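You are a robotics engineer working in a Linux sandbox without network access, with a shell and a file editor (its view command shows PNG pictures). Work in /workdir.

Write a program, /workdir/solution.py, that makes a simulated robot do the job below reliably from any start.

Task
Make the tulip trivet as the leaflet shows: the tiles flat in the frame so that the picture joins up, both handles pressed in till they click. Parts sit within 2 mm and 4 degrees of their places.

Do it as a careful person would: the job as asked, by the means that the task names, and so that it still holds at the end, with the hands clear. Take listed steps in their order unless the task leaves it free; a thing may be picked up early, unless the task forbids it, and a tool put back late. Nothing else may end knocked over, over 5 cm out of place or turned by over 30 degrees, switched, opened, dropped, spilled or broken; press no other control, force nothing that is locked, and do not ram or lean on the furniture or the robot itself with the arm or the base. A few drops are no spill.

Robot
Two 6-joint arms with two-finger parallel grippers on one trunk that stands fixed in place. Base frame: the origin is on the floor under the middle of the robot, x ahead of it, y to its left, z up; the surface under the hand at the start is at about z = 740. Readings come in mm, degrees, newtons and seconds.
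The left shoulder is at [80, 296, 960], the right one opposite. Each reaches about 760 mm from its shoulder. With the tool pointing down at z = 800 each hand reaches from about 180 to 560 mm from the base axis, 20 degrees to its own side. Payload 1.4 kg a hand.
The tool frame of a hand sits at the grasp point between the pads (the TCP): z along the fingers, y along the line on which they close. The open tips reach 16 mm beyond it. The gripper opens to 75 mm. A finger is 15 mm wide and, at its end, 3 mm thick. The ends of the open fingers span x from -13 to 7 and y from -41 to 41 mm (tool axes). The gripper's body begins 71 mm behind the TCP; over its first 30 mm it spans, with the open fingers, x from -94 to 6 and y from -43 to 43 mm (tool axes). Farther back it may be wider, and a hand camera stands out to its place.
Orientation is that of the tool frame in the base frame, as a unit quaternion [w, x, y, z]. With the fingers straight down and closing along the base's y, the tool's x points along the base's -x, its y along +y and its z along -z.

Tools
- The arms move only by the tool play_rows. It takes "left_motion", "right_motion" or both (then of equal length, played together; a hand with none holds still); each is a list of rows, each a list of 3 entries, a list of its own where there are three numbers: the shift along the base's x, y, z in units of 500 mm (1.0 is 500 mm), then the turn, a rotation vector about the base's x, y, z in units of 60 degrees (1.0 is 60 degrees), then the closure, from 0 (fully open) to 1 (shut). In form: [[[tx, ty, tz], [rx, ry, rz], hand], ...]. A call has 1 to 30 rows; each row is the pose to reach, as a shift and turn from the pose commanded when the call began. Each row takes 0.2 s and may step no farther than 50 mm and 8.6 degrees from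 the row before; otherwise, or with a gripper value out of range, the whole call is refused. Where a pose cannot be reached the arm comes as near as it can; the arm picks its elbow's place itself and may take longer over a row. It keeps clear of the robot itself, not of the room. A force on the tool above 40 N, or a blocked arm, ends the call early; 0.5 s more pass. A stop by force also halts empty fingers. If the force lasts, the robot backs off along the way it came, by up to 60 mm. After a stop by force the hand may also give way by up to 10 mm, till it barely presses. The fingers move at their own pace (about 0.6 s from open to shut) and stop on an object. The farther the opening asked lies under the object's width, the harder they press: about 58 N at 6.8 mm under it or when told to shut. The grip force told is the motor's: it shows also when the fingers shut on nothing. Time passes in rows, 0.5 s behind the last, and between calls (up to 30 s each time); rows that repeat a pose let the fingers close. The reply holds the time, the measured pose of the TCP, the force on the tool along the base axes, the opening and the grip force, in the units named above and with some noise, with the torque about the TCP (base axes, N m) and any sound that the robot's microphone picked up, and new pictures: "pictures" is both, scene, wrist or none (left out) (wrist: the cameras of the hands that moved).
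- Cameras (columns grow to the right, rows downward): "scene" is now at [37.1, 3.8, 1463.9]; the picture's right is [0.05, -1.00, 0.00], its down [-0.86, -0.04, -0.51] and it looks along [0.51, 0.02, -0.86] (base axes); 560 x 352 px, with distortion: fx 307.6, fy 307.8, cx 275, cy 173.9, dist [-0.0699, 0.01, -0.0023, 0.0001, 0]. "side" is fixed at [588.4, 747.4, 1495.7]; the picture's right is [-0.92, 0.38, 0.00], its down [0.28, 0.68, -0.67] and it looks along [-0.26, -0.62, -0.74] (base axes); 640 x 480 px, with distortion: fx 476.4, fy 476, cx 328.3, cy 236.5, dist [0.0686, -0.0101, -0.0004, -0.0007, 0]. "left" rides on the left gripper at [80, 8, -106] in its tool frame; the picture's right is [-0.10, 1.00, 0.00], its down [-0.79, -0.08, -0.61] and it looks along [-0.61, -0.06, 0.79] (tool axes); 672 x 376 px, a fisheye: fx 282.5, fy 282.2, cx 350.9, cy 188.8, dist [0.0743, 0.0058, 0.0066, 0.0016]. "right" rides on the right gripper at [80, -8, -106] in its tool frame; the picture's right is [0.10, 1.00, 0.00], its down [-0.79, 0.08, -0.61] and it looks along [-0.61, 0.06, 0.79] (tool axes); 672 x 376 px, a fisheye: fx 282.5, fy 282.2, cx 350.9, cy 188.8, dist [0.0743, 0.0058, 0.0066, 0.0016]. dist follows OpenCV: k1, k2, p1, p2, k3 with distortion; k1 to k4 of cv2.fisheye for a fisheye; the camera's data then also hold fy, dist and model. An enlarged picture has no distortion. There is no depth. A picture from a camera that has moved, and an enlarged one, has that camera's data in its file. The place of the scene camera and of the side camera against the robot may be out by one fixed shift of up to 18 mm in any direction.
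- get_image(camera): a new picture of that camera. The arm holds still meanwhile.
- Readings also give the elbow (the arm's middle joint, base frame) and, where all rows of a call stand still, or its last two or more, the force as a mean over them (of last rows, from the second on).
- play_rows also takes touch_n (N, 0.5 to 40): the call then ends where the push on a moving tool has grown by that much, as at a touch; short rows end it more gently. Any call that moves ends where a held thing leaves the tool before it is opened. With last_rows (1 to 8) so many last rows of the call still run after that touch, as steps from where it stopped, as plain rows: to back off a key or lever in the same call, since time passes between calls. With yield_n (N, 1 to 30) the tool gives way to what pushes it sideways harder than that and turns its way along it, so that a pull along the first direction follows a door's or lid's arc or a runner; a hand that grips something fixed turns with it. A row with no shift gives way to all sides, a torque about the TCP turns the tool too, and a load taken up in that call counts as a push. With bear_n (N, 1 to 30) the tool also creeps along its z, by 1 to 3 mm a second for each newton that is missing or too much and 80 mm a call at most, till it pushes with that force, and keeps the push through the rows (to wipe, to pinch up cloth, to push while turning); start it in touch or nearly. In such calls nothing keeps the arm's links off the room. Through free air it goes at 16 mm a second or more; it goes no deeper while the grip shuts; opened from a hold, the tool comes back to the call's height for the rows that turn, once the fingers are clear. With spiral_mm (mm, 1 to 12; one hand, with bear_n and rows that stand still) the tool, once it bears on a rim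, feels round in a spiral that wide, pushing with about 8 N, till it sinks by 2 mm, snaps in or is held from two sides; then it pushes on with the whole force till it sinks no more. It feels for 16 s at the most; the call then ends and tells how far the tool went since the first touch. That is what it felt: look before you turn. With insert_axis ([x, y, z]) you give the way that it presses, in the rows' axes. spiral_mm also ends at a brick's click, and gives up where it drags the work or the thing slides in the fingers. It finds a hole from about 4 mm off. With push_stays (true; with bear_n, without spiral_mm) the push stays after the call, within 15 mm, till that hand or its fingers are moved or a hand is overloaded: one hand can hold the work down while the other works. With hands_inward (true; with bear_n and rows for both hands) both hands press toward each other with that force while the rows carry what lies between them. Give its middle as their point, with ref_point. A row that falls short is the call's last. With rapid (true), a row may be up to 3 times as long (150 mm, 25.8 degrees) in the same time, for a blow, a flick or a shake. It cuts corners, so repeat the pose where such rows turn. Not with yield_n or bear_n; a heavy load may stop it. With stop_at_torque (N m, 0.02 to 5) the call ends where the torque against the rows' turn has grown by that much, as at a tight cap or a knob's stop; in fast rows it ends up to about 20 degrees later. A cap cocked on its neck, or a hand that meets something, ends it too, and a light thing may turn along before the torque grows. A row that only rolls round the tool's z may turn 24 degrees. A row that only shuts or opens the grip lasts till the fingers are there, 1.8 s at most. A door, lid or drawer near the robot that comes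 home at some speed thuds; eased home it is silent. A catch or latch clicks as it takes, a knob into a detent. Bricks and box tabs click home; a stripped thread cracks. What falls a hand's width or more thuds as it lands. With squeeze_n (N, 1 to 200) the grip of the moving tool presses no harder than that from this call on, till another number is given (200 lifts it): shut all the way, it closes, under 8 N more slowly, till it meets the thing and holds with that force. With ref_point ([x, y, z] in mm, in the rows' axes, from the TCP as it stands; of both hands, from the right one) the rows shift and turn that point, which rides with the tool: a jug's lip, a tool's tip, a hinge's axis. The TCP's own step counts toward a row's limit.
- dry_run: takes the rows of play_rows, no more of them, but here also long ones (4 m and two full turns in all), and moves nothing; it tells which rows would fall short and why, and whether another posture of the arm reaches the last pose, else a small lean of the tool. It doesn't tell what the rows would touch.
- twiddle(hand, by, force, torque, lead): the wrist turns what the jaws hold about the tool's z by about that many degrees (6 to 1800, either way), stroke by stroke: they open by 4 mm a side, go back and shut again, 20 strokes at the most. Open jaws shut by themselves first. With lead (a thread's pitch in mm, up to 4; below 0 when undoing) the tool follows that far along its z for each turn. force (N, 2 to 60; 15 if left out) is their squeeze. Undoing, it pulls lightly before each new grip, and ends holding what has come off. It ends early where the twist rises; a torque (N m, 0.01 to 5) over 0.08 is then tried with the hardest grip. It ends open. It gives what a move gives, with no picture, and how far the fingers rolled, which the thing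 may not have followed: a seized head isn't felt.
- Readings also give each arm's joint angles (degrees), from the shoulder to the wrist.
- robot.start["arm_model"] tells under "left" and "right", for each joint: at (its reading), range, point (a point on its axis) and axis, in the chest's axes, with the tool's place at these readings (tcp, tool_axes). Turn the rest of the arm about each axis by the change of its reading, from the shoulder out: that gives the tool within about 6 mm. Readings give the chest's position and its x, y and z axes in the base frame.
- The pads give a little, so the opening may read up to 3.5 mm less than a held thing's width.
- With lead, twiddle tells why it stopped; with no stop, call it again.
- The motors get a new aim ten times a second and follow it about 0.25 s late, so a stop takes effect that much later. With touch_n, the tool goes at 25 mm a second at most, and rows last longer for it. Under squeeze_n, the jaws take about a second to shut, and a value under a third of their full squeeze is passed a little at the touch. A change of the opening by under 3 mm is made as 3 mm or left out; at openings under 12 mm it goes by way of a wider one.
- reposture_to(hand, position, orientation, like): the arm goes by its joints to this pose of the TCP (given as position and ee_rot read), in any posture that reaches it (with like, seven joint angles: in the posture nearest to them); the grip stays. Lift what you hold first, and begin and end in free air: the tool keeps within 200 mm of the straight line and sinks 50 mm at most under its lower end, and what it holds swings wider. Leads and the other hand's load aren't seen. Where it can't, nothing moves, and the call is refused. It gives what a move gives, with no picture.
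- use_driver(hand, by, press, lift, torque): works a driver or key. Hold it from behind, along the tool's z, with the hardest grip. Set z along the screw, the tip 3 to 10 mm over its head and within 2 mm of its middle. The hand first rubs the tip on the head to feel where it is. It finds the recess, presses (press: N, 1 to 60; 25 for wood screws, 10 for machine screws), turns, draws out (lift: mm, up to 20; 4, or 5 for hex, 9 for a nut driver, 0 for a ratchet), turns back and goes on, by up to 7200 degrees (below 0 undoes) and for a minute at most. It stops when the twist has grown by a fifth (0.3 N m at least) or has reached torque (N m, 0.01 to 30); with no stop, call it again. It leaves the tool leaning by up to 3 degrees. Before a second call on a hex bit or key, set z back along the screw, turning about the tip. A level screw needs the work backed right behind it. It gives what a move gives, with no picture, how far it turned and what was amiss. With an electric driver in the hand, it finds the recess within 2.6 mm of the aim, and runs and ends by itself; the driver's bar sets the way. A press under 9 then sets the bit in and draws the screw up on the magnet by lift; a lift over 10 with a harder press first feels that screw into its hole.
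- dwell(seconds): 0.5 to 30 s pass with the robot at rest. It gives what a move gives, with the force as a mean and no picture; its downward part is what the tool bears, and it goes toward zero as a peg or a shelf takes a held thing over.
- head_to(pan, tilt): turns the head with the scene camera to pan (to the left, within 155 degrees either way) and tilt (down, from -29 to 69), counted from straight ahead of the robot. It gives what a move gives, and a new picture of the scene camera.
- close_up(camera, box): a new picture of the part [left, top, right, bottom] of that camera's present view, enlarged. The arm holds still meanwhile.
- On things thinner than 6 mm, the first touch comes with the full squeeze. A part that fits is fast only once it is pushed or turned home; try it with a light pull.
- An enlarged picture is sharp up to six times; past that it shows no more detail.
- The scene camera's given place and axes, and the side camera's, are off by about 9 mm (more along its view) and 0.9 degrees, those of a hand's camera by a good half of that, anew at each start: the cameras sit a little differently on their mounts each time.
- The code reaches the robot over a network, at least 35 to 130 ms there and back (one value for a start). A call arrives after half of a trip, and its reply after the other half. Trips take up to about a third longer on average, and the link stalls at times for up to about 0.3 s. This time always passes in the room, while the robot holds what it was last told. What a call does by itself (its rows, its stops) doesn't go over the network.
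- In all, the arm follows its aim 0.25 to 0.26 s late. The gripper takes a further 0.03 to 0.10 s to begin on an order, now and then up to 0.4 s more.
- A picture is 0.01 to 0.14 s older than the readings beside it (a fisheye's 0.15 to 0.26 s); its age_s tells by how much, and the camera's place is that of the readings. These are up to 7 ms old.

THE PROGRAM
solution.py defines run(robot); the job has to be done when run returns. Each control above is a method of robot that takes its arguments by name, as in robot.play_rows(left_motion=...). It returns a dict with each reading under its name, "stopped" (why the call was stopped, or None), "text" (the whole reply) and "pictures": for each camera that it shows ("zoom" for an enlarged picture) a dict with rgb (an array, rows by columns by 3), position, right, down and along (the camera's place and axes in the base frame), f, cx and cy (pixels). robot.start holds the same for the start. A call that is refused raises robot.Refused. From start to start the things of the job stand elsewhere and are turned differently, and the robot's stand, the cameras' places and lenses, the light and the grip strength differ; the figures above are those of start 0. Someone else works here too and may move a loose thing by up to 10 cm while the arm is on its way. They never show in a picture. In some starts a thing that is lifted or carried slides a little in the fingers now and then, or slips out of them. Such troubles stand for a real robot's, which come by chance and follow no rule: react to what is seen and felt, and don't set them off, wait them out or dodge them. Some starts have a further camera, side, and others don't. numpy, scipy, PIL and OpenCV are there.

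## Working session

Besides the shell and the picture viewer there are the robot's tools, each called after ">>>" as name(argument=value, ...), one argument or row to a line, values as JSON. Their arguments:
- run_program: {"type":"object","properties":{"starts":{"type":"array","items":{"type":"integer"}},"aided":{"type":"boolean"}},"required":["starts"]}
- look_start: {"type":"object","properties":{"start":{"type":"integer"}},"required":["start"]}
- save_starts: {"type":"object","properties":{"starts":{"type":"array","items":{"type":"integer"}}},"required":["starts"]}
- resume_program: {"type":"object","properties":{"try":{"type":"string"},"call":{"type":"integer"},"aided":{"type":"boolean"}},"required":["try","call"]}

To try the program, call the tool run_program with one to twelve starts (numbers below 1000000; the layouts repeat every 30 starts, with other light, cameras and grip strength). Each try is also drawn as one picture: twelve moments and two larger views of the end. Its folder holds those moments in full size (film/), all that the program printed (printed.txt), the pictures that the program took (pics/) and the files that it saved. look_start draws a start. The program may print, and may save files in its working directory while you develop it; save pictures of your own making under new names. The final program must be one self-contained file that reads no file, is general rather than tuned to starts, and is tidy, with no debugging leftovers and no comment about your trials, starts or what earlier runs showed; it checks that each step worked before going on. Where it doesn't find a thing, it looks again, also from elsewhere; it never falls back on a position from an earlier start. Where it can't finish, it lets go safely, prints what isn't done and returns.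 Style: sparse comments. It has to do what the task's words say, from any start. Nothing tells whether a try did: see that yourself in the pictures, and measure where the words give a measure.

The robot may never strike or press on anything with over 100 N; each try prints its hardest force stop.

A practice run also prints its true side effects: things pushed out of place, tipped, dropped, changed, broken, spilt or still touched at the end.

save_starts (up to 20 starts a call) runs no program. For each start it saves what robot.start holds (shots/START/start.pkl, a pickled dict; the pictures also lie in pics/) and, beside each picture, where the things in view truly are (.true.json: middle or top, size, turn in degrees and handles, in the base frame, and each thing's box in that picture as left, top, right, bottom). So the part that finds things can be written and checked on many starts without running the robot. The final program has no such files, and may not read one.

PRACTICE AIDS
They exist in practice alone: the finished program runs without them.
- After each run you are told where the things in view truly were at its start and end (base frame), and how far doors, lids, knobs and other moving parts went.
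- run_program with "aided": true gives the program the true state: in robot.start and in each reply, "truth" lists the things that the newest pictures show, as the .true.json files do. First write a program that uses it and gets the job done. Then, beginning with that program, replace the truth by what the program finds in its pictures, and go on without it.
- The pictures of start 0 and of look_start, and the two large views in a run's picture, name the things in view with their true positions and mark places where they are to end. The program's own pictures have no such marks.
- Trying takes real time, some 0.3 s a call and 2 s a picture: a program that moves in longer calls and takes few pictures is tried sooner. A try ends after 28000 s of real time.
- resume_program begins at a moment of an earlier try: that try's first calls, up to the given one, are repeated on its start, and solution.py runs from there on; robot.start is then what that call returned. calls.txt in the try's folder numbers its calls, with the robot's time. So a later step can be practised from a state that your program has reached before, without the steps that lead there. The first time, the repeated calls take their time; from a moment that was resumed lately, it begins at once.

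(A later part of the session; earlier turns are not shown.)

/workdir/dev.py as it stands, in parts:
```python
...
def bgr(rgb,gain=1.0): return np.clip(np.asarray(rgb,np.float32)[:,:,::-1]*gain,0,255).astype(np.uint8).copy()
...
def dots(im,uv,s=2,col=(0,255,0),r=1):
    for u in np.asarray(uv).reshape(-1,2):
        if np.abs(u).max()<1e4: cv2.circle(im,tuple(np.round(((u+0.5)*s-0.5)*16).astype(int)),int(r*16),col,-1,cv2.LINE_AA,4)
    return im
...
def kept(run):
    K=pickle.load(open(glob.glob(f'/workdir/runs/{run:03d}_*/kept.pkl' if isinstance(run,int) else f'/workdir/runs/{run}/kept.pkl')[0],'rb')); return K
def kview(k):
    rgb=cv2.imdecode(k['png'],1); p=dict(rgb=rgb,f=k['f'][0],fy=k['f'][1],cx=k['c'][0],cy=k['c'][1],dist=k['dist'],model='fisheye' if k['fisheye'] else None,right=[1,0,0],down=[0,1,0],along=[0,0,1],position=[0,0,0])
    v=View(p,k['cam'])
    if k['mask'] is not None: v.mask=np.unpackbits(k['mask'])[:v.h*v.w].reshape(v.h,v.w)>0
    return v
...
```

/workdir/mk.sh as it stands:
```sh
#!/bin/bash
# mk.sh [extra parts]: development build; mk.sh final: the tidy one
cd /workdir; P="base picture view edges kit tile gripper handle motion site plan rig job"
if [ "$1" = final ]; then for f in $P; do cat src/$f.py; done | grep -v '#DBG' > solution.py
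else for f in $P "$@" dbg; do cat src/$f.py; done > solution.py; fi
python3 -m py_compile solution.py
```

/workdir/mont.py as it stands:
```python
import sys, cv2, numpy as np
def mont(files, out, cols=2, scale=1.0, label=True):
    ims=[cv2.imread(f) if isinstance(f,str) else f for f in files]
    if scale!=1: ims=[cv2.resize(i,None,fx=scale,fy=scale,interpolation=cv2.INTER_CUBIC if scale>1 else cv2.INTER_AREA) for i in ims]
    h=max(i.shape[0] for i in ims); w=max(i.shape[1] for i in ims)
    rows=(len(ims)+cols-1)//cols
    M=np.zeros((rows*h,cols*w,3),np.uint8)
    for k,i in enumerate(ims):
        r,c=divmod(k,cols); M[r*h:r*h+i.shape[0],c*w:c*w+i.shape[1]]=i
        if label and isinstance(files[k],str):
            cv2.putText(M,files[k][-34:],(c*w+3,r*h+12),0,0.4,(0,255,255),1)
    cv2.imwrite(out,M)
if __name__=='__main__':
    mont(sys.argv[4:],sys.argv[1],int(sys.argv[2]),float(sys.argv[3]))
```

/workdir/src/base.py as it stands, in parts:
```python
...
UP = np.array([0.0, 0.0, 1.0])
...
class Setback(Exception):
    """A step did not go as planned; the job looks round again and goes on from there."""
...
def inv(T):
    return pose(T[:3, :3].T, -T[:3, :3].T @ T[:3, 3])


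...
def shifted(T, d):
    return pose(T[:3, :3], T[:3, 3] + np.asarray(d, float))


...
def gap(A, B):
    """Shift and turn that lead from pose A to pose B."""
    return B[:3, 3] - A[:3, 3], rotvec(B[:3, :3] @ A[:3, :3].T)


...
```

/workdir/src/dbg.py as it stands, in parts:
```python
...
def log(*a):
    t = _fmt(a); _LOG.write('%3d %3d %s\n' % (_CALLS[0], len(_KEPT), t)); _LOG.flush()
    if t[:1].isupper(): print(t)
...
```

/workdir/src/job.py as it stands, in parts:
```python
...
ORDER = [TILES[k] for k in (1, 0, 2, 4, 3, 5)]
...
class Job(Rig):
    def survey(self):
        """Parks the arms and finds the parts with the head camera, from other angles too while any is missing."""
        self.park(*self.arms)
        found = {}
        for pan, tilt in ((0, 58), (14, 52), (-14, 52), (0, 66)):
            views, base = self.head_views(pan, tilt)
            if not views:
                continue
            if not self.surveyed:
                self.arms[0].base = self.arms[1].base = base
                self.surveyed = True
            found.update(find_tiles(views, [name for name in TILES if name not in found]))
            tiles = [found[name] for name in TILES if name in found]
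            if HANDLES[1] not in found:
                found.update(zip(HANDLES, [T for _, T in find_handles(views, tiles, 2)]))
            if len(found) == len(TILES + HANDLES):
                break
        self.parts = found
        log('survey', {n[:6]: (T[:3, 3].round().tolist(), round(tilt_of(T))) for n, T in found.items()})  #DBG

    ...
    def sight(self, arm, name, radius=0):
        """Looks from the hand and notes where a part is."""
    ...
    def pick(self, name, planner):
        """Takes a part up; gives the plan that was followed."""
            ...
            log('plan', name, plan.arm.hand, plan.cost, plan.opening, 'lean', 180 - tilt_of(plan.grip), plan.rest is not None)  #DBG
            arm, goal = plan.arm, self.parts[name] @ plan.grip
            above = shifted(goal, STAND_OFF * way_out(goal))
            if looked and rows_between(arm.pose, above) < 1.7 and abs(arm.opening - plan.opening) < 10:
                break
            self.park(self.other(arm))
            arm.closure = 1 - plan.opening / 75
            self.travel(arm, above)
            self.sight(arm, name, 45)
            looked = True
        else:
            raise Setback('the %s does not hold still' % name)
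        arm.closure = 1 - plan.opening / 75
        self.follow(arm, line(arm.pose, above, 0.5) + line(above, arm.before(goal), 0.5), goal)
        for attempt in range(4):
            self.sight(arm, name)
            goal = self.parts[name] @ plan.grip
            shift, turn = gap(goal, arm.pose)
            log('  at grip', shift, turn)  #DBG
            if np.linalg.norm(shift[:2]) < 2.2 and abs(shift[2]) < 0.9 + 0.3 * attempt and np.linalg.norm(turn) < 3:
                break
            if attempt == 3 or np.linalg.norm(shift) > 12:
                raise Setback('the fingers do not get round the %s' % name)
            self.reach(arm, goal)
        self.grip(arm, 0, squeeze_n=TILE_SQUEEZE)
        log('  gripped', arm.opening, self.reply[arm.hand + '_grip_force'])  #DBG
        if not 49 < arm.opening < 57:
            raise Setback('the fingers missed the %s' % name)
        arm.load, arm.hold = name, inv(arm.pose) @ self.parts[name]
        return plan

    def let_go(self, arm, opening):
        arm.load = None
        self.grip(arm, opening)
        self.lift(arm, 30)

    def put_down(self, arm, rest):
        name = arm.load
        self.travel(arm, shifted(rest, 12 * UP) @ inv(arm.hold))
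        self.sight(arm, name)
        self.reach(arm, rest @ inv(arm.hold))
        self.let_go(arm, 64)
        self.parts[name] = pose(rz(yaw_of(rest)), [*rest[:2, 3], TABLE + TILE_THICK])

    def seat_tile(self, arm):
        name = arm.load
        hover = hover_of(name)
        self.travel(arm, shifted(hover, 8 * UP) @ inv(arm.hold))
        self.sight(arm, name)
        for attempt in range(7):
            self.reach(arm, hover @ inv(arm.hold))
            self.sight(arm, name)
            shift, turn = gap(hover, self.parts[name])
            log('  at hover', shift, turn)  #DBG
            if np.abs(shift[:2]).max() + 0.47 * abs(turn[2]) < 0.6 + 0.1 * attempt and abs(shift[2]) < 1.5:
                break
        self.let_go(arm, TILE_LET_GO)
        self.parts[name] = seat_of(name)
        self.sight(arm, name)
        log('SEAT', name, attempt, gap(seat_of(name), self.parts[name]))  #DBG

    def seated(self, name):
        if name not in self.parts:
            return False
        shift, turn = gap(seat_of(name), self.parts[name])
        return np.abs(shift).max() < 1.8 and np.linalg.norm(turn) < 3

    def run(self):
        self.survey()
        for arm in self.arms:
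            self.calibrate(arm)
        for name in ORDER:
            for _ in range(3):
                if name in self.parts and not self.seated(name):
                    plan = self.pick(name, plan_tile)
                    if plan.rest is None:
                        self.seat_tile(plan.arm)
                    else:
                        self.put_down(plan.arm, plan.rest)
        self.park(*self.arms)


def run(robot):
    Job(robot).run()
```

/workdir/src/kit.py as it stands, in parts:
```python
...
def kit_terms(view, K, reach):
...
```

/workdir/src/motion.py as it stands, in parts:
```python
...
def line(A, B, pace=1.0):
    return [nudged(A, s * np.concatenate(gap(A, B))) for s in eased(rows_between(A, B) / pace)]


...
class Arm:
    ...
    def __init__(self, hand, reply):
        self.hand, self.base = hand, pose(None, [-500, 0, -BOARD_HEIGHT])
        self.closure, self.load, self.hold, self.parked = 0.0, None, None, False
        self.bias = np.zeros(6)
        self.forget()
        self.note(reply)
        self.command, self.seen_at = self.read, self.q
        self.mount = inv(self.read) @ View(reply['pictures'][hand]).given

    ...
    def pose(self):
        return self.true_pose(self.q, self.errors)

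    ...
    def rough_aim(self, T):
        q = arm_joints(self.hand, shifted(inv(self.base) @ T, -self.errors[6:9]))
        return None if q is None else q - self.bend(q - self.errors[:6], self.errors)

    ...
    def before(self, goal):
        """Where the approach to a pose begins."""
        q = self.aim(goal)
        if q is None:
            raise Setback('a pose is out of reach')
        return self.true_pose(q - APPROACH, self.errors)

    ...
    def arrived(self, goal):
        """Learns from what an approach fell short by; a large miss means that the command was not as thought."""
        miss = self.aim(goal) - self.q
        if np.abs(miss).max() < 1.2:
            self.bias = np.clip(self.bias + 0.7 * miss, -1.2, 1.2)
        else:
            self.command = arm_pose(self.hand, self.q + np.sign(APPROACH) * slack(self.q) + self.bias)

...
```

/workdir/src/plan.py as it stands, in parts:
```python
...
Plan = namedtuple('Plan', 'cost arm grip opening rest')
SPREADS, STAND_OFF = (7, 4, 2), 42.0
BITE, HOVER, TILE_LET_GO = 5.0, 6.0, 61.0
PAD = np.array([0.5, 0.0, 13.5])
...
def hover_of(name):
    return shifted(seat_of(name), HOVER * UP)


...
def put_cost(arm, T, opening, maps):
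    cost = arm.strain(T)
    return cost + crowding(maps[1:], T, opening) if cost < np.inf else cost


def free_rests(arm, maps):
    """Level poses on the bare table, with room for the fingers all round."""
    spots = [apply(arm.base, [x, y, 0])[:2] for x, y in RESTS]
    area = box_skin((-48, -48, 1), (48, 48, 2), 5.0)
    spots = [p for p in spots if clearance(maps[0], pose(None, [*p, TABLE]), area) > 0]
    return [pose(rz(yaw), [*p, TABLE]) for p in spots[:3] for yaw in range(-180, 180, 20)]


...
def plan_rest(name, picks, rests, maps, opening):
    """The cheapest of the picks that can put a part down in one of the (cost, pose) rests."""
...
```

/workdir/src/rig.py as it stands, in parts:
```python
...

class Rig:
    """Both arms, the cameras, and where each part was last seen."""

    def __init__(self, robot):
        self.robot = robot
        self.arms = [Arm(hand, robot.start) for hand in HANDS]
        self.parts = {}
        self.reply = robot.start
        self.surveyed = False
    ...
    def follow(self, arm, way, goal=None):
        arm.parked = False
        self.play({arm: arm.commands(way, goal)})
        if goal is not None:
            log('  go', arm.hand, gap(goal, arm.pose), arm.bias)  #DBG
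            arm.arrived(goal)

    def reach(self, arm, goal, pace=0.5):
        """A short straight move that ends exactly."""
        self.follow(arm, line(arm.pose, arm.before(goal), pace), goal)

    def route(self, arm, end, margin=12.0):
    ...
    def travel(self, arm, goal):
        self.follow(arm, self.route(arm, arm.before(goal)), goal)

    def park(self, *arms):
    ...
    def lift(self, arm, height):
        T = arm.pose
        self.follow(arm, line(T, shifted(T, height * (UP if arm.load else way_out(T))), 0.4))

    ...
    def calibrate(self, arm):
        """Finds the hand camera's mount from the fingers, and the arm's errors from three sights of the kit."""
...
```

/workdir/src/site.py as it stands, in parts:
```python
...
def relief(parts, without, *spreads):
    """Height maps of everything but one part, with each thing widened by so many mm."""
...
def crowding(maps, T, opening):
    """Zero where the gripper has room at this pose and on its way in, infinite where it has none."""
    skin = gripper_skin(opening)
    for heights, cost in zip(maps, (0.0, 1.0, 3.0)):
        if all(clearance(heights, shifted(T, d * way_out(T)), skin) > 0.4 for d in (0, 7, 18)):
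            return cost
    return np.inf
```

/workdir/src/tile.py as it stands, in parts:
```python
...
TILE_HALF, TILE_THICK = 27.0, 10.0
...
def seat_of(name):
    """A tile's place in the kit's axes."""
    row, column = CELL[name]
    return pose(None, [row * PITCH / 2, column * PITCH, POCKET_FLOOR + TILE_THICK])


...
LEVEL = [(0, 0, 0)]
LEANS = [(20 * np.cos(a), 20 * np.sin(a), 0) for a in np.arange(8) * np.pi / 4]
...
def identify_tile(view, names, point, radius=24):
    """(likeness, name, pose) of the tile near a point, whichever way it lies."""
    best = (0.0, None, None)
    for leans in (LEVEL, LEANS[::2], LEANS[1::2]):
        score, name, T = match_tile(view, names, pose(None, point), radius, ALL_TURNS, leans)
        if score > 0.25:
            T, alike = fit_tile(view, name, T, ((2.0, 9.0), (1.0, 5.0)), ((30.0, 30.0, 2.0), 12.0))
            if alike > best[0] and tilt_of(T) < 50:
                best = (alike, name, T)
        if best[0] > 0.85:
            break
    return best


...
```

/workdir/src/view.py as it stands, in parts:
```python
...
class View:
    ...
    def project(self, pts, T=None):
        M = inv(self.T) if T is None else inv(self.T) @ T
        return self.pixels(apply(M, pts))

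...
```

```bash
cd /workdir && cat src/handle.py dev.py sk.py src/e9.py
```

```text
# ---------------------------------------------------------------- seeing handles
# Handle axes: origin in the middle of the bar, x along it, z away from the pins.

HANDLES = ('first handle', 'second handle')
TUBE, BEND, COLLAR, COLLAR_Z, PIN, PIN_Z = 3.55, 12.0, 7.0, -28.0, 2.3, -37.5
HANDLE_MIDDLE = np.array([0.0, 0.0, -17.0])
COLLARS = np.array([[HOLE_X, 0, COLLAR_Z], [-HOLE_X, 0, COLLAR_Z]])
PIN_TIPS = np.array([[HOLE_X, 0, PIN_Z], [-HOLE_X, 0, PIN_Z]])


def ring(count):
    a = np.arange(count) * 2 * np.pi / count
    return np.stack([np.cos(a), np.sin(a), 0 * a], 1)


def handle_spine():
    """Points along the middle of the tube and the pins, their tangents and radii."""
    a = np.radians(np.arange(5, 90, 10))
    half = [([x, 0, 0], [1, 0, 0], TUBE) for x in np.arange(1.0, HOLE_X - BEND, 2.0)]
    half += [([HOLE_X - BEND + BEND * s, 0, BEND * (c - 1)], [c, 0, -s], TUBE) for s, c in zip(np.sin(a), np.cos(a))]
    half += [([HOLE_X, 0, z], [0, 0, -1], TUBE) for z in np.arange(-BEND - 1, COLLAR_Z + 3.5, -2.0)]
    half += [([HOLE_X, 0, z], [0, 0, -1], PIN) for z in np.linspace(COLLAR_Z - 1, PIN_Z + PIN, 5)]
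    c, t, r = (np.array(v, float) for v in zip(*half))
    return np.concatenate([c, c * [-1, 1, 1]]), np.concatenate([t, t * [-1, 1, 1]]), np.tile(r, 2)


SPINE, SPINE_DIR, SPINE_RADIUS = handle_spine()
RIMS, RIM_DIR = (COLLARS[:, None] + COLLAR * ring(20)).reshape(-1, 3), np.tile(np.cross(UP, ring(20)), (2, 1))


def handle_outline(eye):
    """Points, tangents and outward directions of the handle's silhouette."""
    across, off_rim = unit(np.cross(SPINE_DIR, SPINE - eye)), unit(np.cross(RIM_DIR, RIMS - eye))
    pts = [SPINE + across * SPINE_RADIUS[:, None], SPINE - across * SPINE_RADIUS[:, None], RIMS, RIMS]
    outs = [across, -across, off_rim, -off_rim]
    for ball in PIN_TIPS + PIN * UP:
        side = unit(np.cross(UP, ball - eye))
        outs.append(unit(unit(np.cross(side, ball - eye)) + np.outer([-0.8, -0.25, 0.25, 0.8], side)))
        pts.append(ball + PIN * outs[-1])
    pts, outs = np.concatenate(pts), np.concatenate(outs)
    rays = unit(pts + 0.3 * outs - eye)
    spine = SPINE - eye
    clear = ((spine ** 2).sum(1) - (rays @ spine.T) ** 2 > SPINE_RADIUS ** 2).all(1)
    for c in COLLARS:
        for rise in (0.0, 1.0, 2.0, 3.0):
            hit = eye + rays * (c[2] + rise - eye[2]) / (rays[:, 2:] + 1e-9)
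            clear &= np.linalg.norm((hit - c)[:, :2], axis=1) > COLLAR - 0.65 * rise
        x, y, z = (eye + rays * (rays @ (c - eye))[:, None] - c).T
        clear &= (np.abs(z - 1.5) > 1.5) | (np.hypot(x, y) > COLLAR - 0.65 * z)
    return pts[clear], unit(np.cross(outs, rays))[clear], outs[clear]


def brassiness(rgb):
    r, g, b = np.moveaxis(np.log(rgb + 6.0), -1, 0)
    return 0.3 * r + 0.7 * g - b - 1.5 * np.maximum(g - r + 0.1, 0)


def off_brass(rgb):
    tint = -np.diff(cv2.GaussianBlur(brassiness(rgb), (7, 1), 1.0), axis=1)
    return tint if rgb.shape[1] > 22 else np.sqrt(np.maximum(tint, 0) * changing(rgb))


def fit_handle(view, T, reaches=(4.0, 2.5, 1.5, 1.0, 0.7), sure=(10.0, 20.0)):
    """Refines a handle's pose on its outline (reaches in mm); gives the pose, the share and the length found."""
    start = T
    for reach in reaches:
        eye = apply(inv(T), view.T[:3, 3])
        pts, dirs, outs = handle_outline(eye)
        seen = view.sees(view.project(pts, T))
        if seen.sum() < 20:
            return start, 0.0, 0.0
        scale = view.f[0] / np.linalg.norm(eye - HANDLE_MIDDLE)
        uv, nor, strength = find_edges(view, T, pts[seen], dirs[seen], outs[seen], max(1.5, reach * scale), off_brass, 0.5 * scale)
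        weight = np.clip(strength / 0.04 - 0.3, 0, 1)
        T, misfit, _ = settle(T, [(view, pts[seen], uv, nor / scale, weight)], max(0.3, reach / 3), (start, *sure), HANDLE_MIDDLE, 3)
    found = weight * (np.abs(misfit) < max(0.55, 0.7 / scale))
    return T, float(found.mean()), float(2 * found.sum())


def brass_map(rgb, seen, step):
    """How likely each cell of a top view is to be thin and brass, from -1 to 1."""
    brass = brassiness(cv2.GaussianBlur(rgb, (0, 0), 0.7))
    brass = np.where(seen, brass, np.median(brass[seen])).astype(np.float32)
    brass = cv2.morphologyEx(brass, cv2.MORPH_TOPHAT, np.ones((int(10 / step) * 2 + 1,) * 2, np.uint8))
    return (np.clip(brass / 0.2 - 1.2, -1, 1) * seen).astype(np.float32)


def handle_pattern(R, sight, step, half):
    spine = (SPINE - HANDLE_MIDDLE) @ R.T
    at = (spine[:, :2] - spine[:, 2:] * sight[:2] / sight[2]) / step + half
    pattern = np.zeros((2 * half + 1,) * 2, np.float32)
    for (i, j), r in zip(at, SPINE_RADIUS):
        cv2.circle(pattern, (int(j * 4), int(i * 4)), int(r / step * 4), 1.0, -1, cv2.LINE_8, 2)
    return pattern - 0.2 * (cv2.dilate(pattern, np.ones((5, 5), np.uint8)) - pattern)


LIES = [rx(97), rx(70), rx(125), ry(20) @ rx(95), ry(-20) @ rx(95), np.eye(3)]


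def best_handle(view, starts):
    return max((fit_handle(view, T, sure=((15.0, 15.0, 4.0), 20.0)) for T in starts), key=lambda f: f[1] * f[2])


def look_alikes(view, T):
    """Poses with nearly the same outline: tipped a little, or mirrored in depth."""
    middle = apply(T, HANDLE_MIDDLE)
    sight = unit(middle - view.T[:3, 3])
    turns = [T[:3, :3] @ rot(w) for w in ((0, 0, 0), (18, 0, 0), (-18, 0, 0), (0, 0, 12), (0, 0, -12))]
    turns.append((np.eye(3) - 2 * np.outer(sight, sight)) @ T[:3, :3] @ np.diag([1, -1, 1]))
    return [pose(R, middle - R @ HANDLE_MIDDLE) for R in turns]


def identify_handle(view, point, radius, count=7):
    """(share of the outline found, pose) of the handle near a point, whichever way it lies."""
    step, half = 1.5, 34
    xs = np.arange(-half - int(radius / step), half + int(radius / step) + 1) * step
    rgb, seen = top_view(view, pose(None, point), xs, xs)
    if seen.mean() < 0.2:
        return 0.0, None
    brass, rough = brass_map(rgb, seen, step), []
    for lie in LIES:
        tries = []
        for yaw in range(0, 360, 10):
            R = rz(yaw) @ lie
            match = cv2.matchTemplate(brass, handle_pattern(R, point - view.T[:3, 3], step, half), cv2.TM_CCORR)
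            _, score, _, (j, i) = cv2.minMaxLoc(match)
            rise = 15.0 if lie is LIES[-1] else 0.0
            sight = point - view.T[:3, 3]
            tries.append((score, pose(R, point + [xs[i + half], xs[j + half], 0] + sight * rise / sight[2] - R @ HANDLE_MIDDLE)))
        rough += sorted(tries, key=lambda t: -t[0])[:2]
    rough.sort(key=lambda t: -t[0])
    if rough[0][0] < 40:
        return 0.0, None
    best = best_handle(view, [T for _, T in rough[:count]])
    for _ in range(2):
        T, before = best[0], best[1] * best[2]
        best = max(best, best_handle(view, look_alikes(view, T)), key=lambda f: f[1] * f[2])
        if best[1] * best[2] < 1.1 * before:
            break
    return best[1], best[0]


def middle_of(name, T):
    return apply(T, HANDLE_MIDDLE if name in HANDLES else [0, 0, -TILE_THICK / 2])


def find_handles(views, tiles, count):
    """Poses of up to so many handles that the views show."""
    z, step, half = 5.0, 2.5, 19
    image, have, xs, ys = table_map(views, z, step)
    brass = brass_map(image, have, step)
    x, y = np.meshgrid(xs, ys, indexing='ij')
    for T in tiles:
        brass[np.hypot(x - T[0, 3], y - T[1, 3]) < 26] = -0.5
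    brass = np.pad(brass, half)
    score = np.max([cv2.matchTemplate(brass, handle_pattern(rz(yaw) @ lie, np.array([1, 0, -1.6]), step, half), cv2.TM_CCORR)
                    for yaw in range(0, 360, 15) for lie in (LIES[0], LIES[-1])], 0)
    found = []
    for i, j in peaks(score + 20, 6, 21):
        point = np.array([xs[i], ys[j], z])
        share, T = identify_handle(best_view(views, point), point, 18)
        if share > 0.45 and all(np.linalg.norm(apply(T, HANDLE_MIDDLE) - apply(M, HANDLE_MIDDLE)) > 25 for _, M in found):
            found.append((share, T))
        if sum(share > 0.7 for share, _ in found) >= count:
            break
    return sorted(found, key=lambda f: -f[0])[:count]
import pickle, json, glob, sys, time

for _f in ('base','picture','view','edges','kit','tile','gripper','handle','motion','site','plan'): exec(open(f'/workdir/src/{_f}.py').read())
np.set_printoptions(precision=2,suppress=True,linewidth=170)
from mont import mont
def load(path):
    d=json.load(open(path+'.json')); d={k:(np.array(v) if isinstance(v,list) else v) for k,v in d.items()}
    d['rgb']=cv2.imread(path+'.png')[:,:,::-1].copy(); return d
def bgr(rgb,gain=1.0): return np.clip(np.asarray(rgb,np.float32)[:,:,::-1]*gain,0,255).astype(np.uint8).copy()
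def draw(v,polys,T=None,s=2,gain=1.3,col=(0,255,0),img=None):
    im=cv2.resize(bgr(v.rgb,gain),None,fx=s,fy=s,interpolation=cv2.INTER_CUBIC) if img is None else img
    for p in polys:
        p=np.asarray(p,float); q=np.concatenate([np.linspace(a,b,12) for a,b in zip(p[:-1],p[1:])])
        uv=(v.project(q,T)+0.5)*s-0.5
        if np.abs(uv).max()<1e5: cv2.polylines(im,[np.round(uv*16).astype(np.int32)],False,col,1,cv2.LINE_AA,4)
    return im
def dots(im,uv,s=2,col=(0,255,0),r=1):
    for u in np.asarray(uv).reshape(-1,2):
        if np.abs(u).max()<1e4: cv2.circle(im,tuple(np.round(((u+0.5)*s-0.5)*16).astype(int)),int(r*16),col,-1,cv2.LINE_AA,4)
    return im
def rect(x0,x1,y0,y1,z): return [[x0,y0,z],[x1,y0,z],[x1,y1,z],[x0,y1,z],[x0,y0,z]]
def circle(c,r,n=16):
    a=np.linspace(0,2*np.pi,n+1); return np.stack([c[0]+r*np.cos(a),c[1]+r*np.sin(a),c[2]+0*a],1)
def things(l):
    t=l['truth']; return t['things'] if isinstance(t,dict) else t
def true_kit(s):
    for k in (s,s%30,s%30+30):
        for f in glob.glob(f'/workdir/shots/{k}/pics/*.true.json'):
            for t in json.load(open(f))['things']:
                if t['name']=='kit board': return pose(None,t['centre'][:2]+[753])
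def survey(s,run='008'):
    L=pickle.load(open(f'/workdir/runs/{run}_start{s}/log.pkl','rb'))
    V=[View(l['pic']) for l in L]
    K=search_kit(V[0]); K,q,_=fit_kit(V[:1],K,(8,4,2)); 
    for v in V: v.T=V[0].T
    K,q,_=fit_kit(V[:3],K,(4,2,2))
    return L,V,K,q
def world(s,run='008'):
    L,V,K,q=survey(s,run); Kt=true_kit(s)
    if Kt is None: Kt=pose(None,{6:[478,-120,753],12:[478,-20,753],15:[528,80,753]}[s%30])
    for v in V: v.T=inv(K)@v.T
    return L,V,Kt
for _f in ('rig','job'): exec(open(f'/workdir/src/{_f}.py').read())
def log(*a): pass
def keep(*a,**k): pass
def kept(run):
    K=pickle.load(open(glob.glob(f'/workdir/runs/{run:03d}_*/kept.pkl' if isinstance(run,int) else f'/workdir/runs/{run}/kept.pkl')[0],'rb')); return K
def kview(k):
    rgb=cv2.imdecode(k['png'],1); p=dict(rgb=rgb,f=k['f'][0],fy=k['f'][1],cx=k['c'][0],cy=k['c'][1],dist=k['dist'],model='fisheye' if k['fisheye'] else None,right=[1,0,0],down=[0,1,0],along=[0,0,1],position=[0,0,0])
    v=View(p,k['cam'])
    if k['mask'] is not None: v.mask=np.unpackbits(k['mask'])[:v.h*v.w].reshape(v.h,v.w)>0
    return v
def kdraw(k,s=1.5,gain=1.3):
    v=kview(k); t=k['tag']
    if t=='kit': im=draw(v,[rect(-69,69,-127,127,14),rect(-100,100,-370,370,0)]+[rect(x-27.6,x+27.6,y-27.6,y+27.6,14) for x in (-29,29) for y in (-58,0,58)],k['K'],s,gain)
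    elif t=='tile':
        im=draw(v,[rect(-27,27,-27,27,0)],k['T'],s,gain,col=(255,0,0))
        if k['M'] is not None: im=draw(v,[rect(-27,27,-27,27,0)],k['M'],s,gain,img=im)
    elif t=='handle':
        im=draw(v,[SPINE[:len(SPINE)//2],SPINE[len(SPINE)//2:]],k['T'],s,gain,col=(255,0,0))
        if k['M'] is not None: dots(im,v.project(handle_outline(apply(inv(k['M']),v.T[:3,3]))[0],k['M']),s,r=0.8)
    else: im=draw(v,[],None,s,gain)
    if v.mask is not None:
        cs,_=cv2.findContours(cv2.resize(v.mask.astype(np.uint8),im.shape[1::-1],interpolation=cv2.INTER_NEAREST),cv2.RETR_LIST,cv2.CHAIN_APPROX_SIMPLE); cv2.drawContours(im,cs,-1,(0,0,255),1)
    cv2.putText(im,'%s %.2f'%(t,k.get('share',0)),(5,20),0,0.6,(0,255,255),2); return im
exec(open('dev.py').read())
K=kept(sys.argv[1] if '_' in sys.argv[1] else int(sys.argv[1])); idx=list(map(int,sys.argv[2:]))
mont([kdraw(K[i],1.2 if len(idx)>1 else 2) for i in idx],'v/a.png',2 if len(idx)>1 else 1)


def run(robot):
    J=Job(robot); out=[]
    for a in J.arms: a.base=pose(None,[-478,0,-753])
    sg=np.sign(APPROACH)
    def raw(a):
        j=J.reply[a.hand+'_joint angles']; return np.array([j[0],j[1],j[3],j[4],j[5],j[6]])
    G={a:a.base@pose(rz(-s*25)@ry(-24)@DOWN,shoulder(a.hand)*[1,1,0]+rz(-s*8)@[r,0,830]) for a,s,r in zip(J.arms,(1,-1),(550,550))}
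    J.play({a:a.commands(J.route(a,G[a]),G[a]) for a in J.arms})
    def rec(tag):
        J.reply=robot.dwell(seconds=1.0)
        for a in J.arms: a.note(J.reply); out.append(dict(tag=tag,h=a.hand,c=arm_joints(a.hand,a.command),q=a.q,raw=raw(a),p=a.read[:3,3],F=a.force,M=J.reply[a.hand+'_wrist_torque']))
    rec('start'); rec('start')
    for tag,d,n in (('hold',0,1),('hold4',0,4),('roll',[0,0,0,0,0,.02],1),('rollB',[0,0,0,0,0,.5],1),('J2',[0,.12,0,0,0,0],1),('J2x4',[0,.12,0,0,0,0],4),('J1',[.12,0,0,0,0,0],1)):
        for k in range(6):
            J.play({a:[arm_pose(a.hand,arm_joints(a.hand,a.command)+np.array(d)*t/n) for t in range(1,n+1)] if tag[:4]!='hold' else [a.command]*n for a in J.arms}); rec(tag)
    pickle.dump(out,open('out.pkl','wb'))
```

View /workdir/start0/pics/000_scene.png

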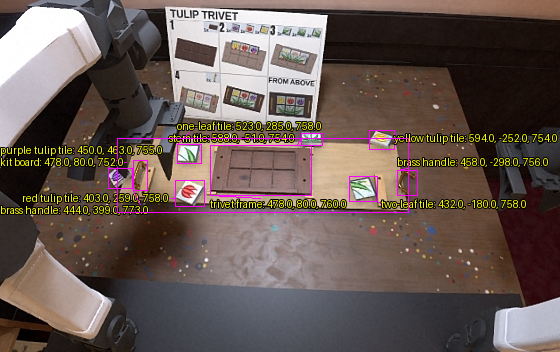

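```bash
cd /workdir && python3 - <<'E'
import re
def sub(f,a,b):
    s=open(f).read(); assert a in s,(f,a); open(f,'w').write(s.replace(a,b,1))
sub('src/motion.py','self.bias + 0.7 * miss','self.bias + 0.4 * miss')
sub('src/motion.py','self.bias = np.zeros(6)','self.bias = np.array([0.0, -0.1, -0.2, 0.0, 0.0, 0.0])')
sub('src/motion.py','if np.abs(miss).max() < 1.2:','if np.abs(miss).max() < 1.8:')
sub('src/plan.py','BITE, HOVER, TILE_LET_GO = 5.0, 6.0, 61.0','BITE, HOVER, TILE_LET_GO = 5.0, 7.5, 61.0')
sub('src/plan.py','''    return cost + crowding(maps[1:], T, opening) if cost < np.inf else cost''','''    if cost == np.inf:
        return cost
    return cost + max(72 - arm.rough_aim(T)[2], 0) / 16 + crowding(maps[1:], T, opening)''')
sub('src/rig.py','''    def reach(self, arm, goal, pace=0.5):
        """A short straight move that ends exactly."""
        self.follow(arm, line(arm.pose, arm.before(goal), pace), goal)
''','''    def reach(self, arm, goal, within=None, tries=1):
        """A short straight move that ends exactly; it is repeated till the hold's middle is so near, across and upward."""
        middle = arm.hold if arm.load else pose(None, PAD)
        for k in range(tries):
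            self.follow(arm, line(arm.pose, arm.before(goal), 0.5), goal)
            if within is None or near(goal @ middle, arm.pose @ middle, *np.multiply(within, 1 + k / tries)):
                break
''')
sub('src/rig.py','''class Rig:''','''def near(A, B, across, upward):
    shift, turn = gap(A, B)
    return np.abs(shift[:2]).max() + 0.3 * abs(turn[2]) < across and abs(shift[2]) < upward


class Rig:''')
s=open('src/job.py').read()
a=s.index('    def seat_tile'); b=s.index('def run(robot)')
s=s[:a]+'''    def seat_tile(self, arm):
        name = arm.load
        hover = hover_of(name)
        self.travel(arm, shifted(hover, 5 * UP) @ inv(arm.hold))
        self.sight(arm, name)
        for attempt in range(5):
            self.reach(arm, hover @ inv(arm.hold), (0.55, 1.6), 8)
            self.sight(arm, name)
            log('  at hover', gap(hover, self.parts[name]), arm.q)  #DBG
            if near(hover, self.parts[name], 0.9 + 0.15 * attempt, 2.6):
                break
        was = gap(hover, self.parts[name])  #DBG
        self.let_go(arm, TILE_LET_GO)
        self.parts[name] = seat_of(name)
        self.sight(arm, name, 15)
        log('SEAT', name, arm.hand, attempt, was, '->', gap(seat_of(name), self.parts[name]))  #DBG

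    def seated(self, name):
        if name not in self.parts:
            return False
        shift, turn = gap(seat_of(name), self.parts[name])
        return np.abs(shift).max() < 1.8 and np.linalg.norm(turn) < 3

    def place_tile(self, name):
        plan = self.pick(name, plan_tile)
        if plan.rest is None:
            self.seat_tile(plan.arm)
        else:
            self.put_down(plan.arm, plan.rest)

    def recover(self):
        for arm in self.arms:
            if arm.load and arm.opening < 2.5:
                arm.load = None
            if arm.load:
                self.lift(arm, 15)
                name, maps = arm.load, relief(self.parts, arm.load, *SPREADS)
                rests = [(0.0, shifted(T, TILE_THICK * UP)) for T in free_rests(arm, maps)]
                self.put_down(arm, plan_rest(name, [Plan(0.0, arm, inv(arm.hold), 0, None)], rests, maps, TILE_LET_GO).rest)
            elif not arm.parked:
                self.let_go(arm, min(arm.opening + 10, 75))

    def work(self):
        self.survey()
        for arm in self.arms:
            if not arm.calibrated:
                self.calibrate(arm)
                arm.calibrated = True
        for name in ORDER:
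            if name not in self.parts:
                raise Setback('the %s is not in sight' % name)
            for _ in range(4):
                if not self.seated(name):
                    self.place_tile(name)
        self.park(*self.arms)

    def run(self):
        for attempt in range(5):
            try:
                if attempt:
                    self.recover()
                return self.work()
            except Setback as trouble:
                log('Setback', trouble)  #DBG


'''+s[b:]
s=s.replace('self.sight(arm, name, 45)','self.sight(arm, name, 110)')
s=s.replace('''        self.parts = found
''','''        for name, T in found.items():
            if self.seated(name) and near(T, self.parts[name], 5.0, 12.0):
                found[name] = self.parts[name]
        self.parts = found
''')
s=s.replace("self.reach(arm, goal)\n        self.grip","self.reach(arm, goal, (1.5, 0.8), 4)\n        self.grip")
open('src/job.py','w').write(s)
sub('src/motion.py','self.closure, self.load, self.hold, self.parked = 0.0, None, None, False','self.closure, self.load, self.hold = 0.0, None, None\n        self.parked = self.calibrated = False')
sub('src/tile.py','for leans in (LEVEL, LEANS[::2], LEANS[1::2]):','for leans in (LEVEL, LEANS[::2], LEANS[1::2], np.multiply(LEANS, 1.7)):')
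E
./mk.sh && echo ok
```

```text
ok
```

>>> run_program(
  starts=[1,2,3],
  aided=true,
)

```text
start 1: the program ran to its end; ended at 156 s after 61 calls; force stops 0; side effects: none; picture: runs/017_start1/film.png
truly, at the start (base frame, mm): yellow tulip tile middle [590.0, -303.0, 754.0], turned -80.0 degrees; red tulip tile middle [365.0, 158.0, 754.0], turned 113.0 degrees; purple tulip tile middle [526.0, 313.0, 758.0], turned 54.0 degrees; two-leaf tile middle [416.0, -215.0, 758.0], turned -49.0 degrees; stem tile middle [523.0, -230.0, 758.0], turned 180.0 degrees; one-leaf tile middle [542.0, 194.0, 758.0], turned 125.0 degrees; brass handle middle [431.0, 333.0, 759.0], turned 43.0 degrees; brass handle middle [576.0, -380.0, 754.0], turned -7.0 degrees; trivet frame middle [478.0, -20.0, 760.0], turned -90.0 degrees; kit board middle [478.0, -20.0, 752.0], turned -90.0 degrees
truly, at the end (base frame, mm): yellow tulip tile middle [681.0, -320.0, 745.0], turned -91.0 degrees; red tulip tile middle [507.0, -20.0, 767.0], turned -90.0 degrees; purple tulip tile middle [526.0, 313.0, 758.0], turned 54.0 degrees; two-leaf tile middle [416.0, -215.0, 758.0], turned -49.0 degrees; stem tile middle [523.0, -230.0, 758.0], turned 180.0 degrees; one-leaf tile middle [542.0, 194.0, 758.0], turned 125.0 degrees; brass handle middle [431.0, 333.0, 759.0], turned 43.0 degrees; brass handle middle [576.0, -380.0, 754.0], turned -7.0 degrees
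SEAT red tulip left 0 [0.72 0.23 -0.19] [-0.33 0.00 0.05] -> [-0.25 0.32 -0.07] [0.00 0.03 -0.06]
Setback no grip reaches the yellow tulip
Crash n run
    try: _run(_Spy(robot))
         ~~~~^^^^^^^^^^^^^
  File "solution.py", line 1645, in run
    Job(robot).run()
    ~~~~~~~~~~~~~~^^
  File "solution.py", line 1639, in run
    return self.work()
           ~~~~~~~~~^^
  File "solution.py", line 1621, in work
    self.survey()
    ~~~~~~~~~~~^^
  File "solution.py", line 1492, in survey
    if self.seated(name) and near(T, self.parts[name], 5.0, 12.0):
       ~~~~~~~~~~~^^^^^^
  File "solution.py", line 1598, in seated
    shift, turn = gap(seat_of(name), self.parts[name])
                      ~~~~~~~^^^^^^
  File "solution.py", line 519, in seat_of
    row, column = CELL[name]
                  ~~~~^^^^^^
KeyError: 'first handle'

End: calls 61 real 131 cpu 19

start 2: the program ran to its end; ended at 558 s after 210 calls; force stops 0; side effects: none; picture: runs/017_start2/film.png
truly, at the start (base frame, mm): yellow tulip tile middle [575.0, -340.0, 758.0], turned -63.0 degrees; red tulip tile middle [424.0, 173.0, 758.0], turned 149.0 degrees; purple tulip tile middle [554.0, 282.0, 758.0], turned -115.0 degrees; two-leaf tile middle [475.0, -239.0, 758.0], turned 82.0 degrees; stem tile middle [548.0, -248.0, 758.0], turned 4.0 degrees; one-leaf tile middle [513.0, 158.0, 758.0], turned -25.0 degrees; brass handle middle [411.0, 320.0, 759.0], turned -124.0 degrees; brass handle middle [475.0, -330.0, 759.0], turned 3.0 degrees
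truly, at the end (base frame, mm): yellow tulip tile middle [507.0, 38.0, 767.0], turned -90.0 degrees; red tulip tile middle [507.0, -20.0, 767.0], turned -90.0 degrees; purple tulip tile middle [507.0, -79.0, 767.0], turned -90.0 degrees; two-leaf tile middle [449.0, 37.0, 767.0], turned -90.0 degrees; stem tile middle [443.0, -21.0, 770.0], turned -91.0 degrees; one-leaf tile middle [449.0, -79.0, 767.0], turned -90.0 degrees; brass handle middle [411.0, 320.0, 759.0], turned -124.0 degrees; brass handle middle [475.0, -330.0, 759.0], turned 3.0 degrees
SEAT red tulip left 0 [0.46 -0.62 1.93] [-0.19 -0.21 0.08] -> [0.41 0.39 -0.55] [0.05 -0.07 0.22]
SEAT yellow tulip right 0 [-0.32 0.30 0.13] [0.01 0.31 -0.08] -> [-0.31 -0.47 0.01] [0.03 0.12 0.32]
SEAT purple tulip right 0 [-0.27 0.10 1.12] [-0.03 0.01 0.04] -> [0.06 -0.08 -0.53] [-0.22 0.00 -0.34]
SEAT stem right 0 [0.07 -0.83 0.55] [0.21 0.12 -0.06] -> [-1.01 -0.81 1.48] [-0.08 5.7 -0.14]
SEAT stem right 0 [-0.36 0.46 -0.00] [-0.10 0.04 0.04] -> [-0.52 -0.58 1.69] [-0.18 6.5 -0.82]
SEAT stem right 1 [0.15 -0.40 0.43] [-0.04 -0.11 -0.12] -> [-1.36 -0.67 2.01] [-0.01 6.7 0.08]
SEAT stem right 0 [-0.39 -0.71 0.04] [0.14 -0.03 -0.05] -> [-1.57 -0.87 1.74] [0.01 6.6 0.02]
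SEAT two-leaf right 0 [-0.36 0.13 1.17] [0.25 -0.30 -0.03] -> [-0.05 -1.35 0.26] [0.25 -0.12 0.05]
SEAT one-leaf left 1 [0.61 -0.04 -1.28] [0.27 0.12 0.00] -> [-0.68 0.41 1.46] [0.04 -0.11 0.94]
End: calls 210 real 467 cpu 29

start 3: the program ran to its end; ended at 94 s after 39 calls; force stops 0; side effects: none; picture: runs/017_start3/film.png
truly, at the start (base frame, mm): yellow tulip tile middle [572.0, -411.0, 758.0], turned 16.0 degrees; red tulip tile middle [365.0, 114.0, 754.0], turned -102.0 degrees; purple tulip tile middle [585.0, 194.0, 756.0], turned -124.0 degrees; two-leaf tile middle [553.0, -503.0, 755.0], turned -128.0 degrees; stem tile middle [585.0, -297.0, 756.0], turned 101.0 degrees; one-leaf tile middle [523.0, 85.0, 758.0], turned 0.0 degrees; brass handle middle [419.0, 258.0, 753.0], turned 88.0 degrees; brass handle middle [440.0, -470.0, 758.0], turned -175.0 degrees; trivet frame middle [478.0, -120.0, 760.0], turned -90.0 degrees; kit board middle [478.0, -120.0, 752.0], turned -90.0 degrees
truly, at the end (base frame, mm): yellow tulip tile middle [572.0, -411.0, 758.0], turned 16.0 degrees; red tulip tile middle [410.0, 63.0, 758.0], turned -106.0 degrees; purple tulip tile middle [585.0, 194.0, 756.0], turned -124.0 degrees; two-leaf tile middle [553.0, -503.0, 755.0], turned -128.0 degrees; stem tile middle [585.0, -297.0, 756.0], turned 101.0 degrees; one-leaf tile middle [523.0, 85.0, 758.0], turned 0.0 degrees; brass handle middle [419.0, 258.0, 753.0], turned 88.0 degrees; brass handle middle [440.0, -470.0, 758.0], turned -175.0 degrees
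Setback stopped in row 13 (right hand): the held thing left the tool; the commanded pose is now the measured one
Setback the red tulip is not where it was
Crash n run
    try: _run(_Spy(robot))
         ~~~~^^^^^^^^^^^^^
  File "solution.py", line 1645, in run
    Job(robot).run()
    ~~~~~~~~~~~~~~^^
  File "solution.py", line 1639, in run
    return self.work()
           ~~~~~~~~~^^
  File "solution.py", line 1621, in work
    self.survey()
    ~~~~~~~~~~~^^
  File "solution.py", line 1492, in survey
    if self.seated(name) and near(T, self.parts[name], 5.0, 12.0):
       ~~~~~~~~~~~^^^^^^
  File "solution.py", line 1598, in seated
    shift, turn = gap(seat_of(name), self.parts[name])
                      ~~~~~~~^^^^^^
  File "solution.py", line 519, in seat_of
    row, column = CELL[name]
                  ~~~~^^^^^^
KeyError: 'first handle'

End: calls 39 real 73 cpu 9
```

```bash
cd /workdir && grep -n "plan stem" runs/017_start2/log.txt | head -2; awk '/plan stem/{f=1} f' runs/017_start2/log.txt | grep -v "  go" | head -42 | cut -c1-200
```

```text
115: 97  48 plan stem right 0.80 67.00 lean 10.00 False
119: 99  50 plan stem right 0.41 67.00 lean 10.00 False
 97  48 plan stem right 0.80 67.00 lean 10.00 False
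 99  48   kit right 0.92 [-1.92 -0.61 2.77] [0.14 -0.78 -0.19] [0.38 0.96 0.73 0.14 0.26 0.08]
 99  50   spot stem 0.98 [-1.51 1.91 0.80] [0.15 0.30 0.22]
 99  50 plan stem right 0.41 67.00 lean 10.00 False
101  50   kit right 0.88 [-0.09 -0.85 1.29] [-0.07 -0.43 0.02] [0.28 1.40 0.94 0.16 0.34 0.08]
101  52   spot stem 0.97 [0.28 0.21 0.04] [-0.10 -0.05 -0.09]
101  52   at grip [3.2 1.46 2.07] [0.29 -0.62 0.08]
104  52   kit right 0.88 [-0.24 -0.25 -0.19] [0.00 -0.17 -0.11] [0.60 2.28 1.67 0.15 0.64 0.11]
104  54   spot stem 0.97 [0.01 0.21 -0.15] [0.08 0.05 -0.03]
104  54   at grip [-1.24 -1.35 -0.34] [-0.07 0.18 -0.18]
105  54   gripped 53.10 21.90
108  54   kit right 0.66 [2.48 -0.63 -0.52] [0.02 0.24 0.00] [0.07 0.11 0.07 0.03 0.06 0.03]
108  56   spot stem 0.90 [0.47 -0.72 -0.44] [-0.03 -0.07 0.23]
113  56   kit right 0.65 [0.60 -0.12 0.10] [0.01 0.04 -0.08] [0.07 0.11 0.08 0.03 0.06 0.03]
113  58   spot stem 0.90 [-0.01 -0.01 0.00] [-0.03 0.06 0.01]
113  58   at hover [0.07 -0.83 0.55] [0.21 0.12 -0.06] [35.6 54.2 67.3 49.9 -5.7 -34.3]
116  58   kit right 0.86 [-1.99 0.67 -1.65] [-0.13 -0.27 0.15] [0.08 0.11 0.08 0.03 0.05 0.03]
116  60   spot stem 0.96 [-1.01 -0.81 1.48] [-0.08 5.7 -0.14]
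116  60 SEAT stem right 0 [0.07 -0.83 0.55] [0.21 0.12 -0.06] -> [-1.01 -0.81 1.48] [-0.08 5.7 -0.14]
116  60 plan stem right 0.49 67.00 lean 20.00 False
118  60   kit right 0.84 [-0.37 0.47 1.07] [0.07 -0.24 -0.15] [0.09 0.11 0.08 0.03 0.06 0.04]
118  62   spot stem 0.96 [-0.48 0.11 -0.41] [0.02 -0.14 -0.01]
118  62 plan stem right 0.44 67.00 lean 20.00 False
120  62   kit right 0.64 [2.92 -0.71 0.16] [-0.06 0.59 -0.04] [0.07 0.12 0.08 0.03 0.06 0.04]
120  64   spot stem 0.90 [2.66 0.11 0.24] [0.14 0.36 0.07]
120  64   at grip [-0.34 0.07 -0.84] [0.05 -0.28 0.08]
121  64   gripped 53.10 20.70
123  64   kit right 0.65 [1.56 -0.04 0.12] [0.05 0.41 0.06] [0.07 0.13 0.08 0.03 0.06 0.04]
123  66   spot stem 0.86 [0.98 -0.40 -0.90] [-0.02 0.30 0.27]
127  66   kit right 0.62 [0.38 -0.07 -0.31] [-0.15 0.20 0.04] [0.07 0.14 0.08 0.04 0.06 0.04]
127  68   spot stem 0.86 [-0.04 0.00 0.03] [0.02 -0.03 -0.03]
127  68   at hover [-0.36 0.46 -0.00] [-0.10 0.04 0.04] [38.5 45.4 84.5 32.9 -13.0 -35.5]
130  68   kit right 0.71 [-0.33 0.65 -1.22] [-0.13 0.07 -0.06] [0.09 0.13 0.08 0.04 0.05 0.05]
130  70   spot stem 0.96 [-0.52 -0.58 1.69] [-0.18 6.5 -0.82]
130  70 SEAT stem right 0 [-0.36 0.46 -0.00] [-0.10 0.04 0.04] -> [-0.52 -0.58 1.69] [-0.18 6.5 -0.82]
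130  70 plan stem right 0.57 67.00 lean 20.00 False
132  70   kit right 0.87 [-1.18 1.18 0.43] [0.05 -0.60 -0.22] [0.10 0.12 0.08 0.03 0.06 0.05]
132  72   spot stem 0.96 [-2.79 0.24 -0.20] [-0.10 -0.47 -0.07]
132  72 plan stem right 0.44 67.00 lean 20.00 False
134  72   kit right 0.81 [-1.34 -1.06 -0.29] [0.04 -0.24 0.13] [0.06 0.12 0.07 0.03 0.05 0.04]
134  74   spot stem 0.89 [-0.65 0.13 -0.18] [0.24 -0.29 0.21]
134  74   at grip [-0.97 -2.65 -1.38] [-0.41 0.30 0.03]
```

View /workdir/runs/017_start1/film.png

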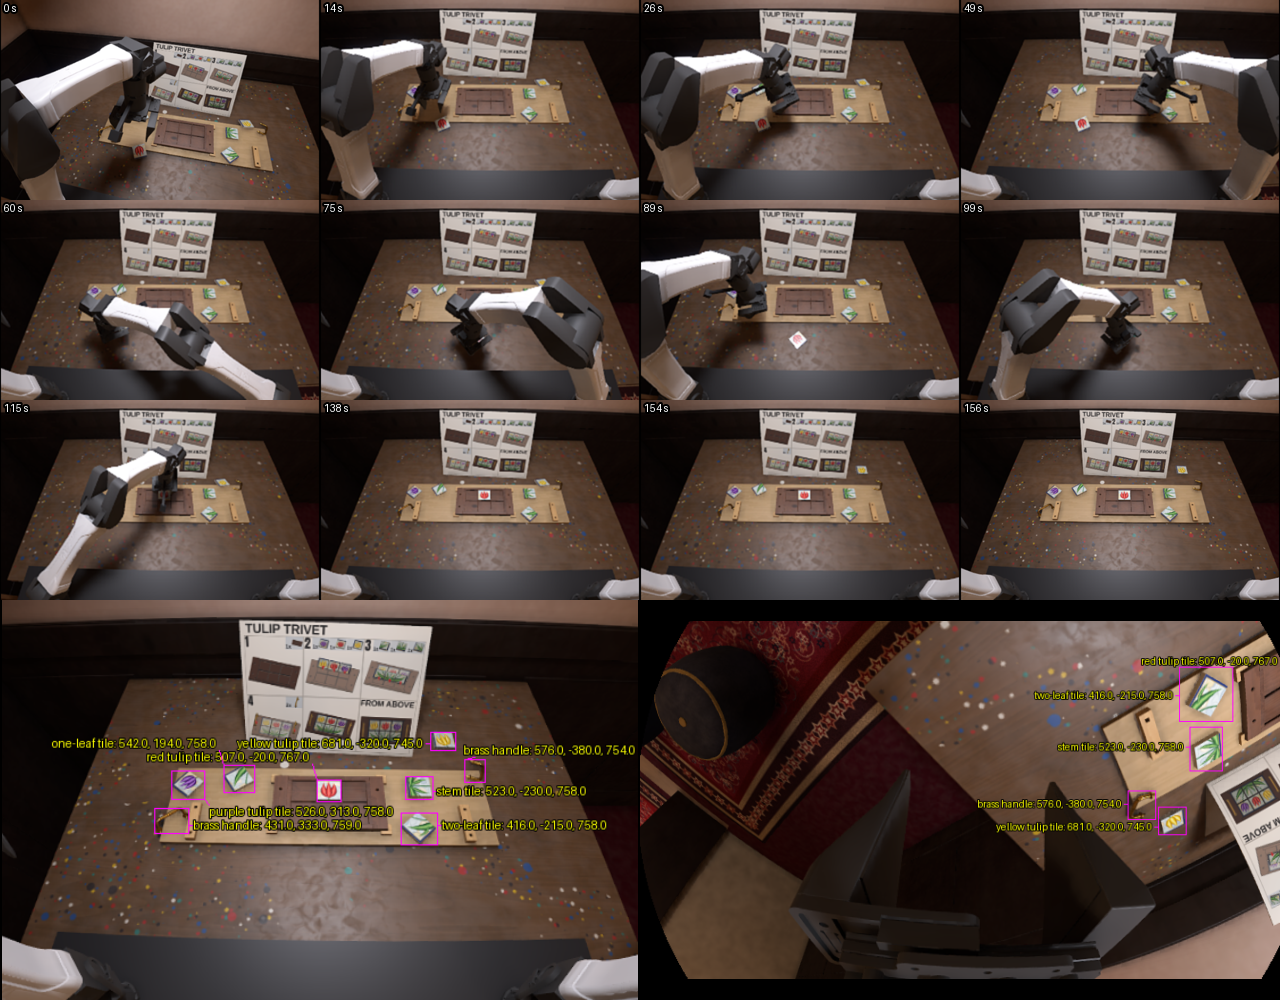

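```bash
cd /workdir && python3 - <<'E'
exec(open('dev.py').read())
K=kept('017_start2')
def terms_img(k,s=2):
    v=kview(k); im=cv2.resize(bgr(v.rgb,1.5),None,fx=s,fy=s,interpolation=cv2.INTER_CUBIC)
    T,_=kit_terms(v,k['K'],1.5)
    for (_,p,uv,n,w) in T:
        r=((v.project(p,k['K'])-uv)*n).sum(1)
        for a,b,c in zip(v.project(p,k['K']),r,w): dots(im,a,s,(0,255,0) if c>0.3 and abs(b)<1 else (0,0,255),1.2)
    return im[:560,150:1250]
mont([terms_img(K[i]) for i in (56,58)],'v/a.png',1)
E
```

```text
(no output)
```

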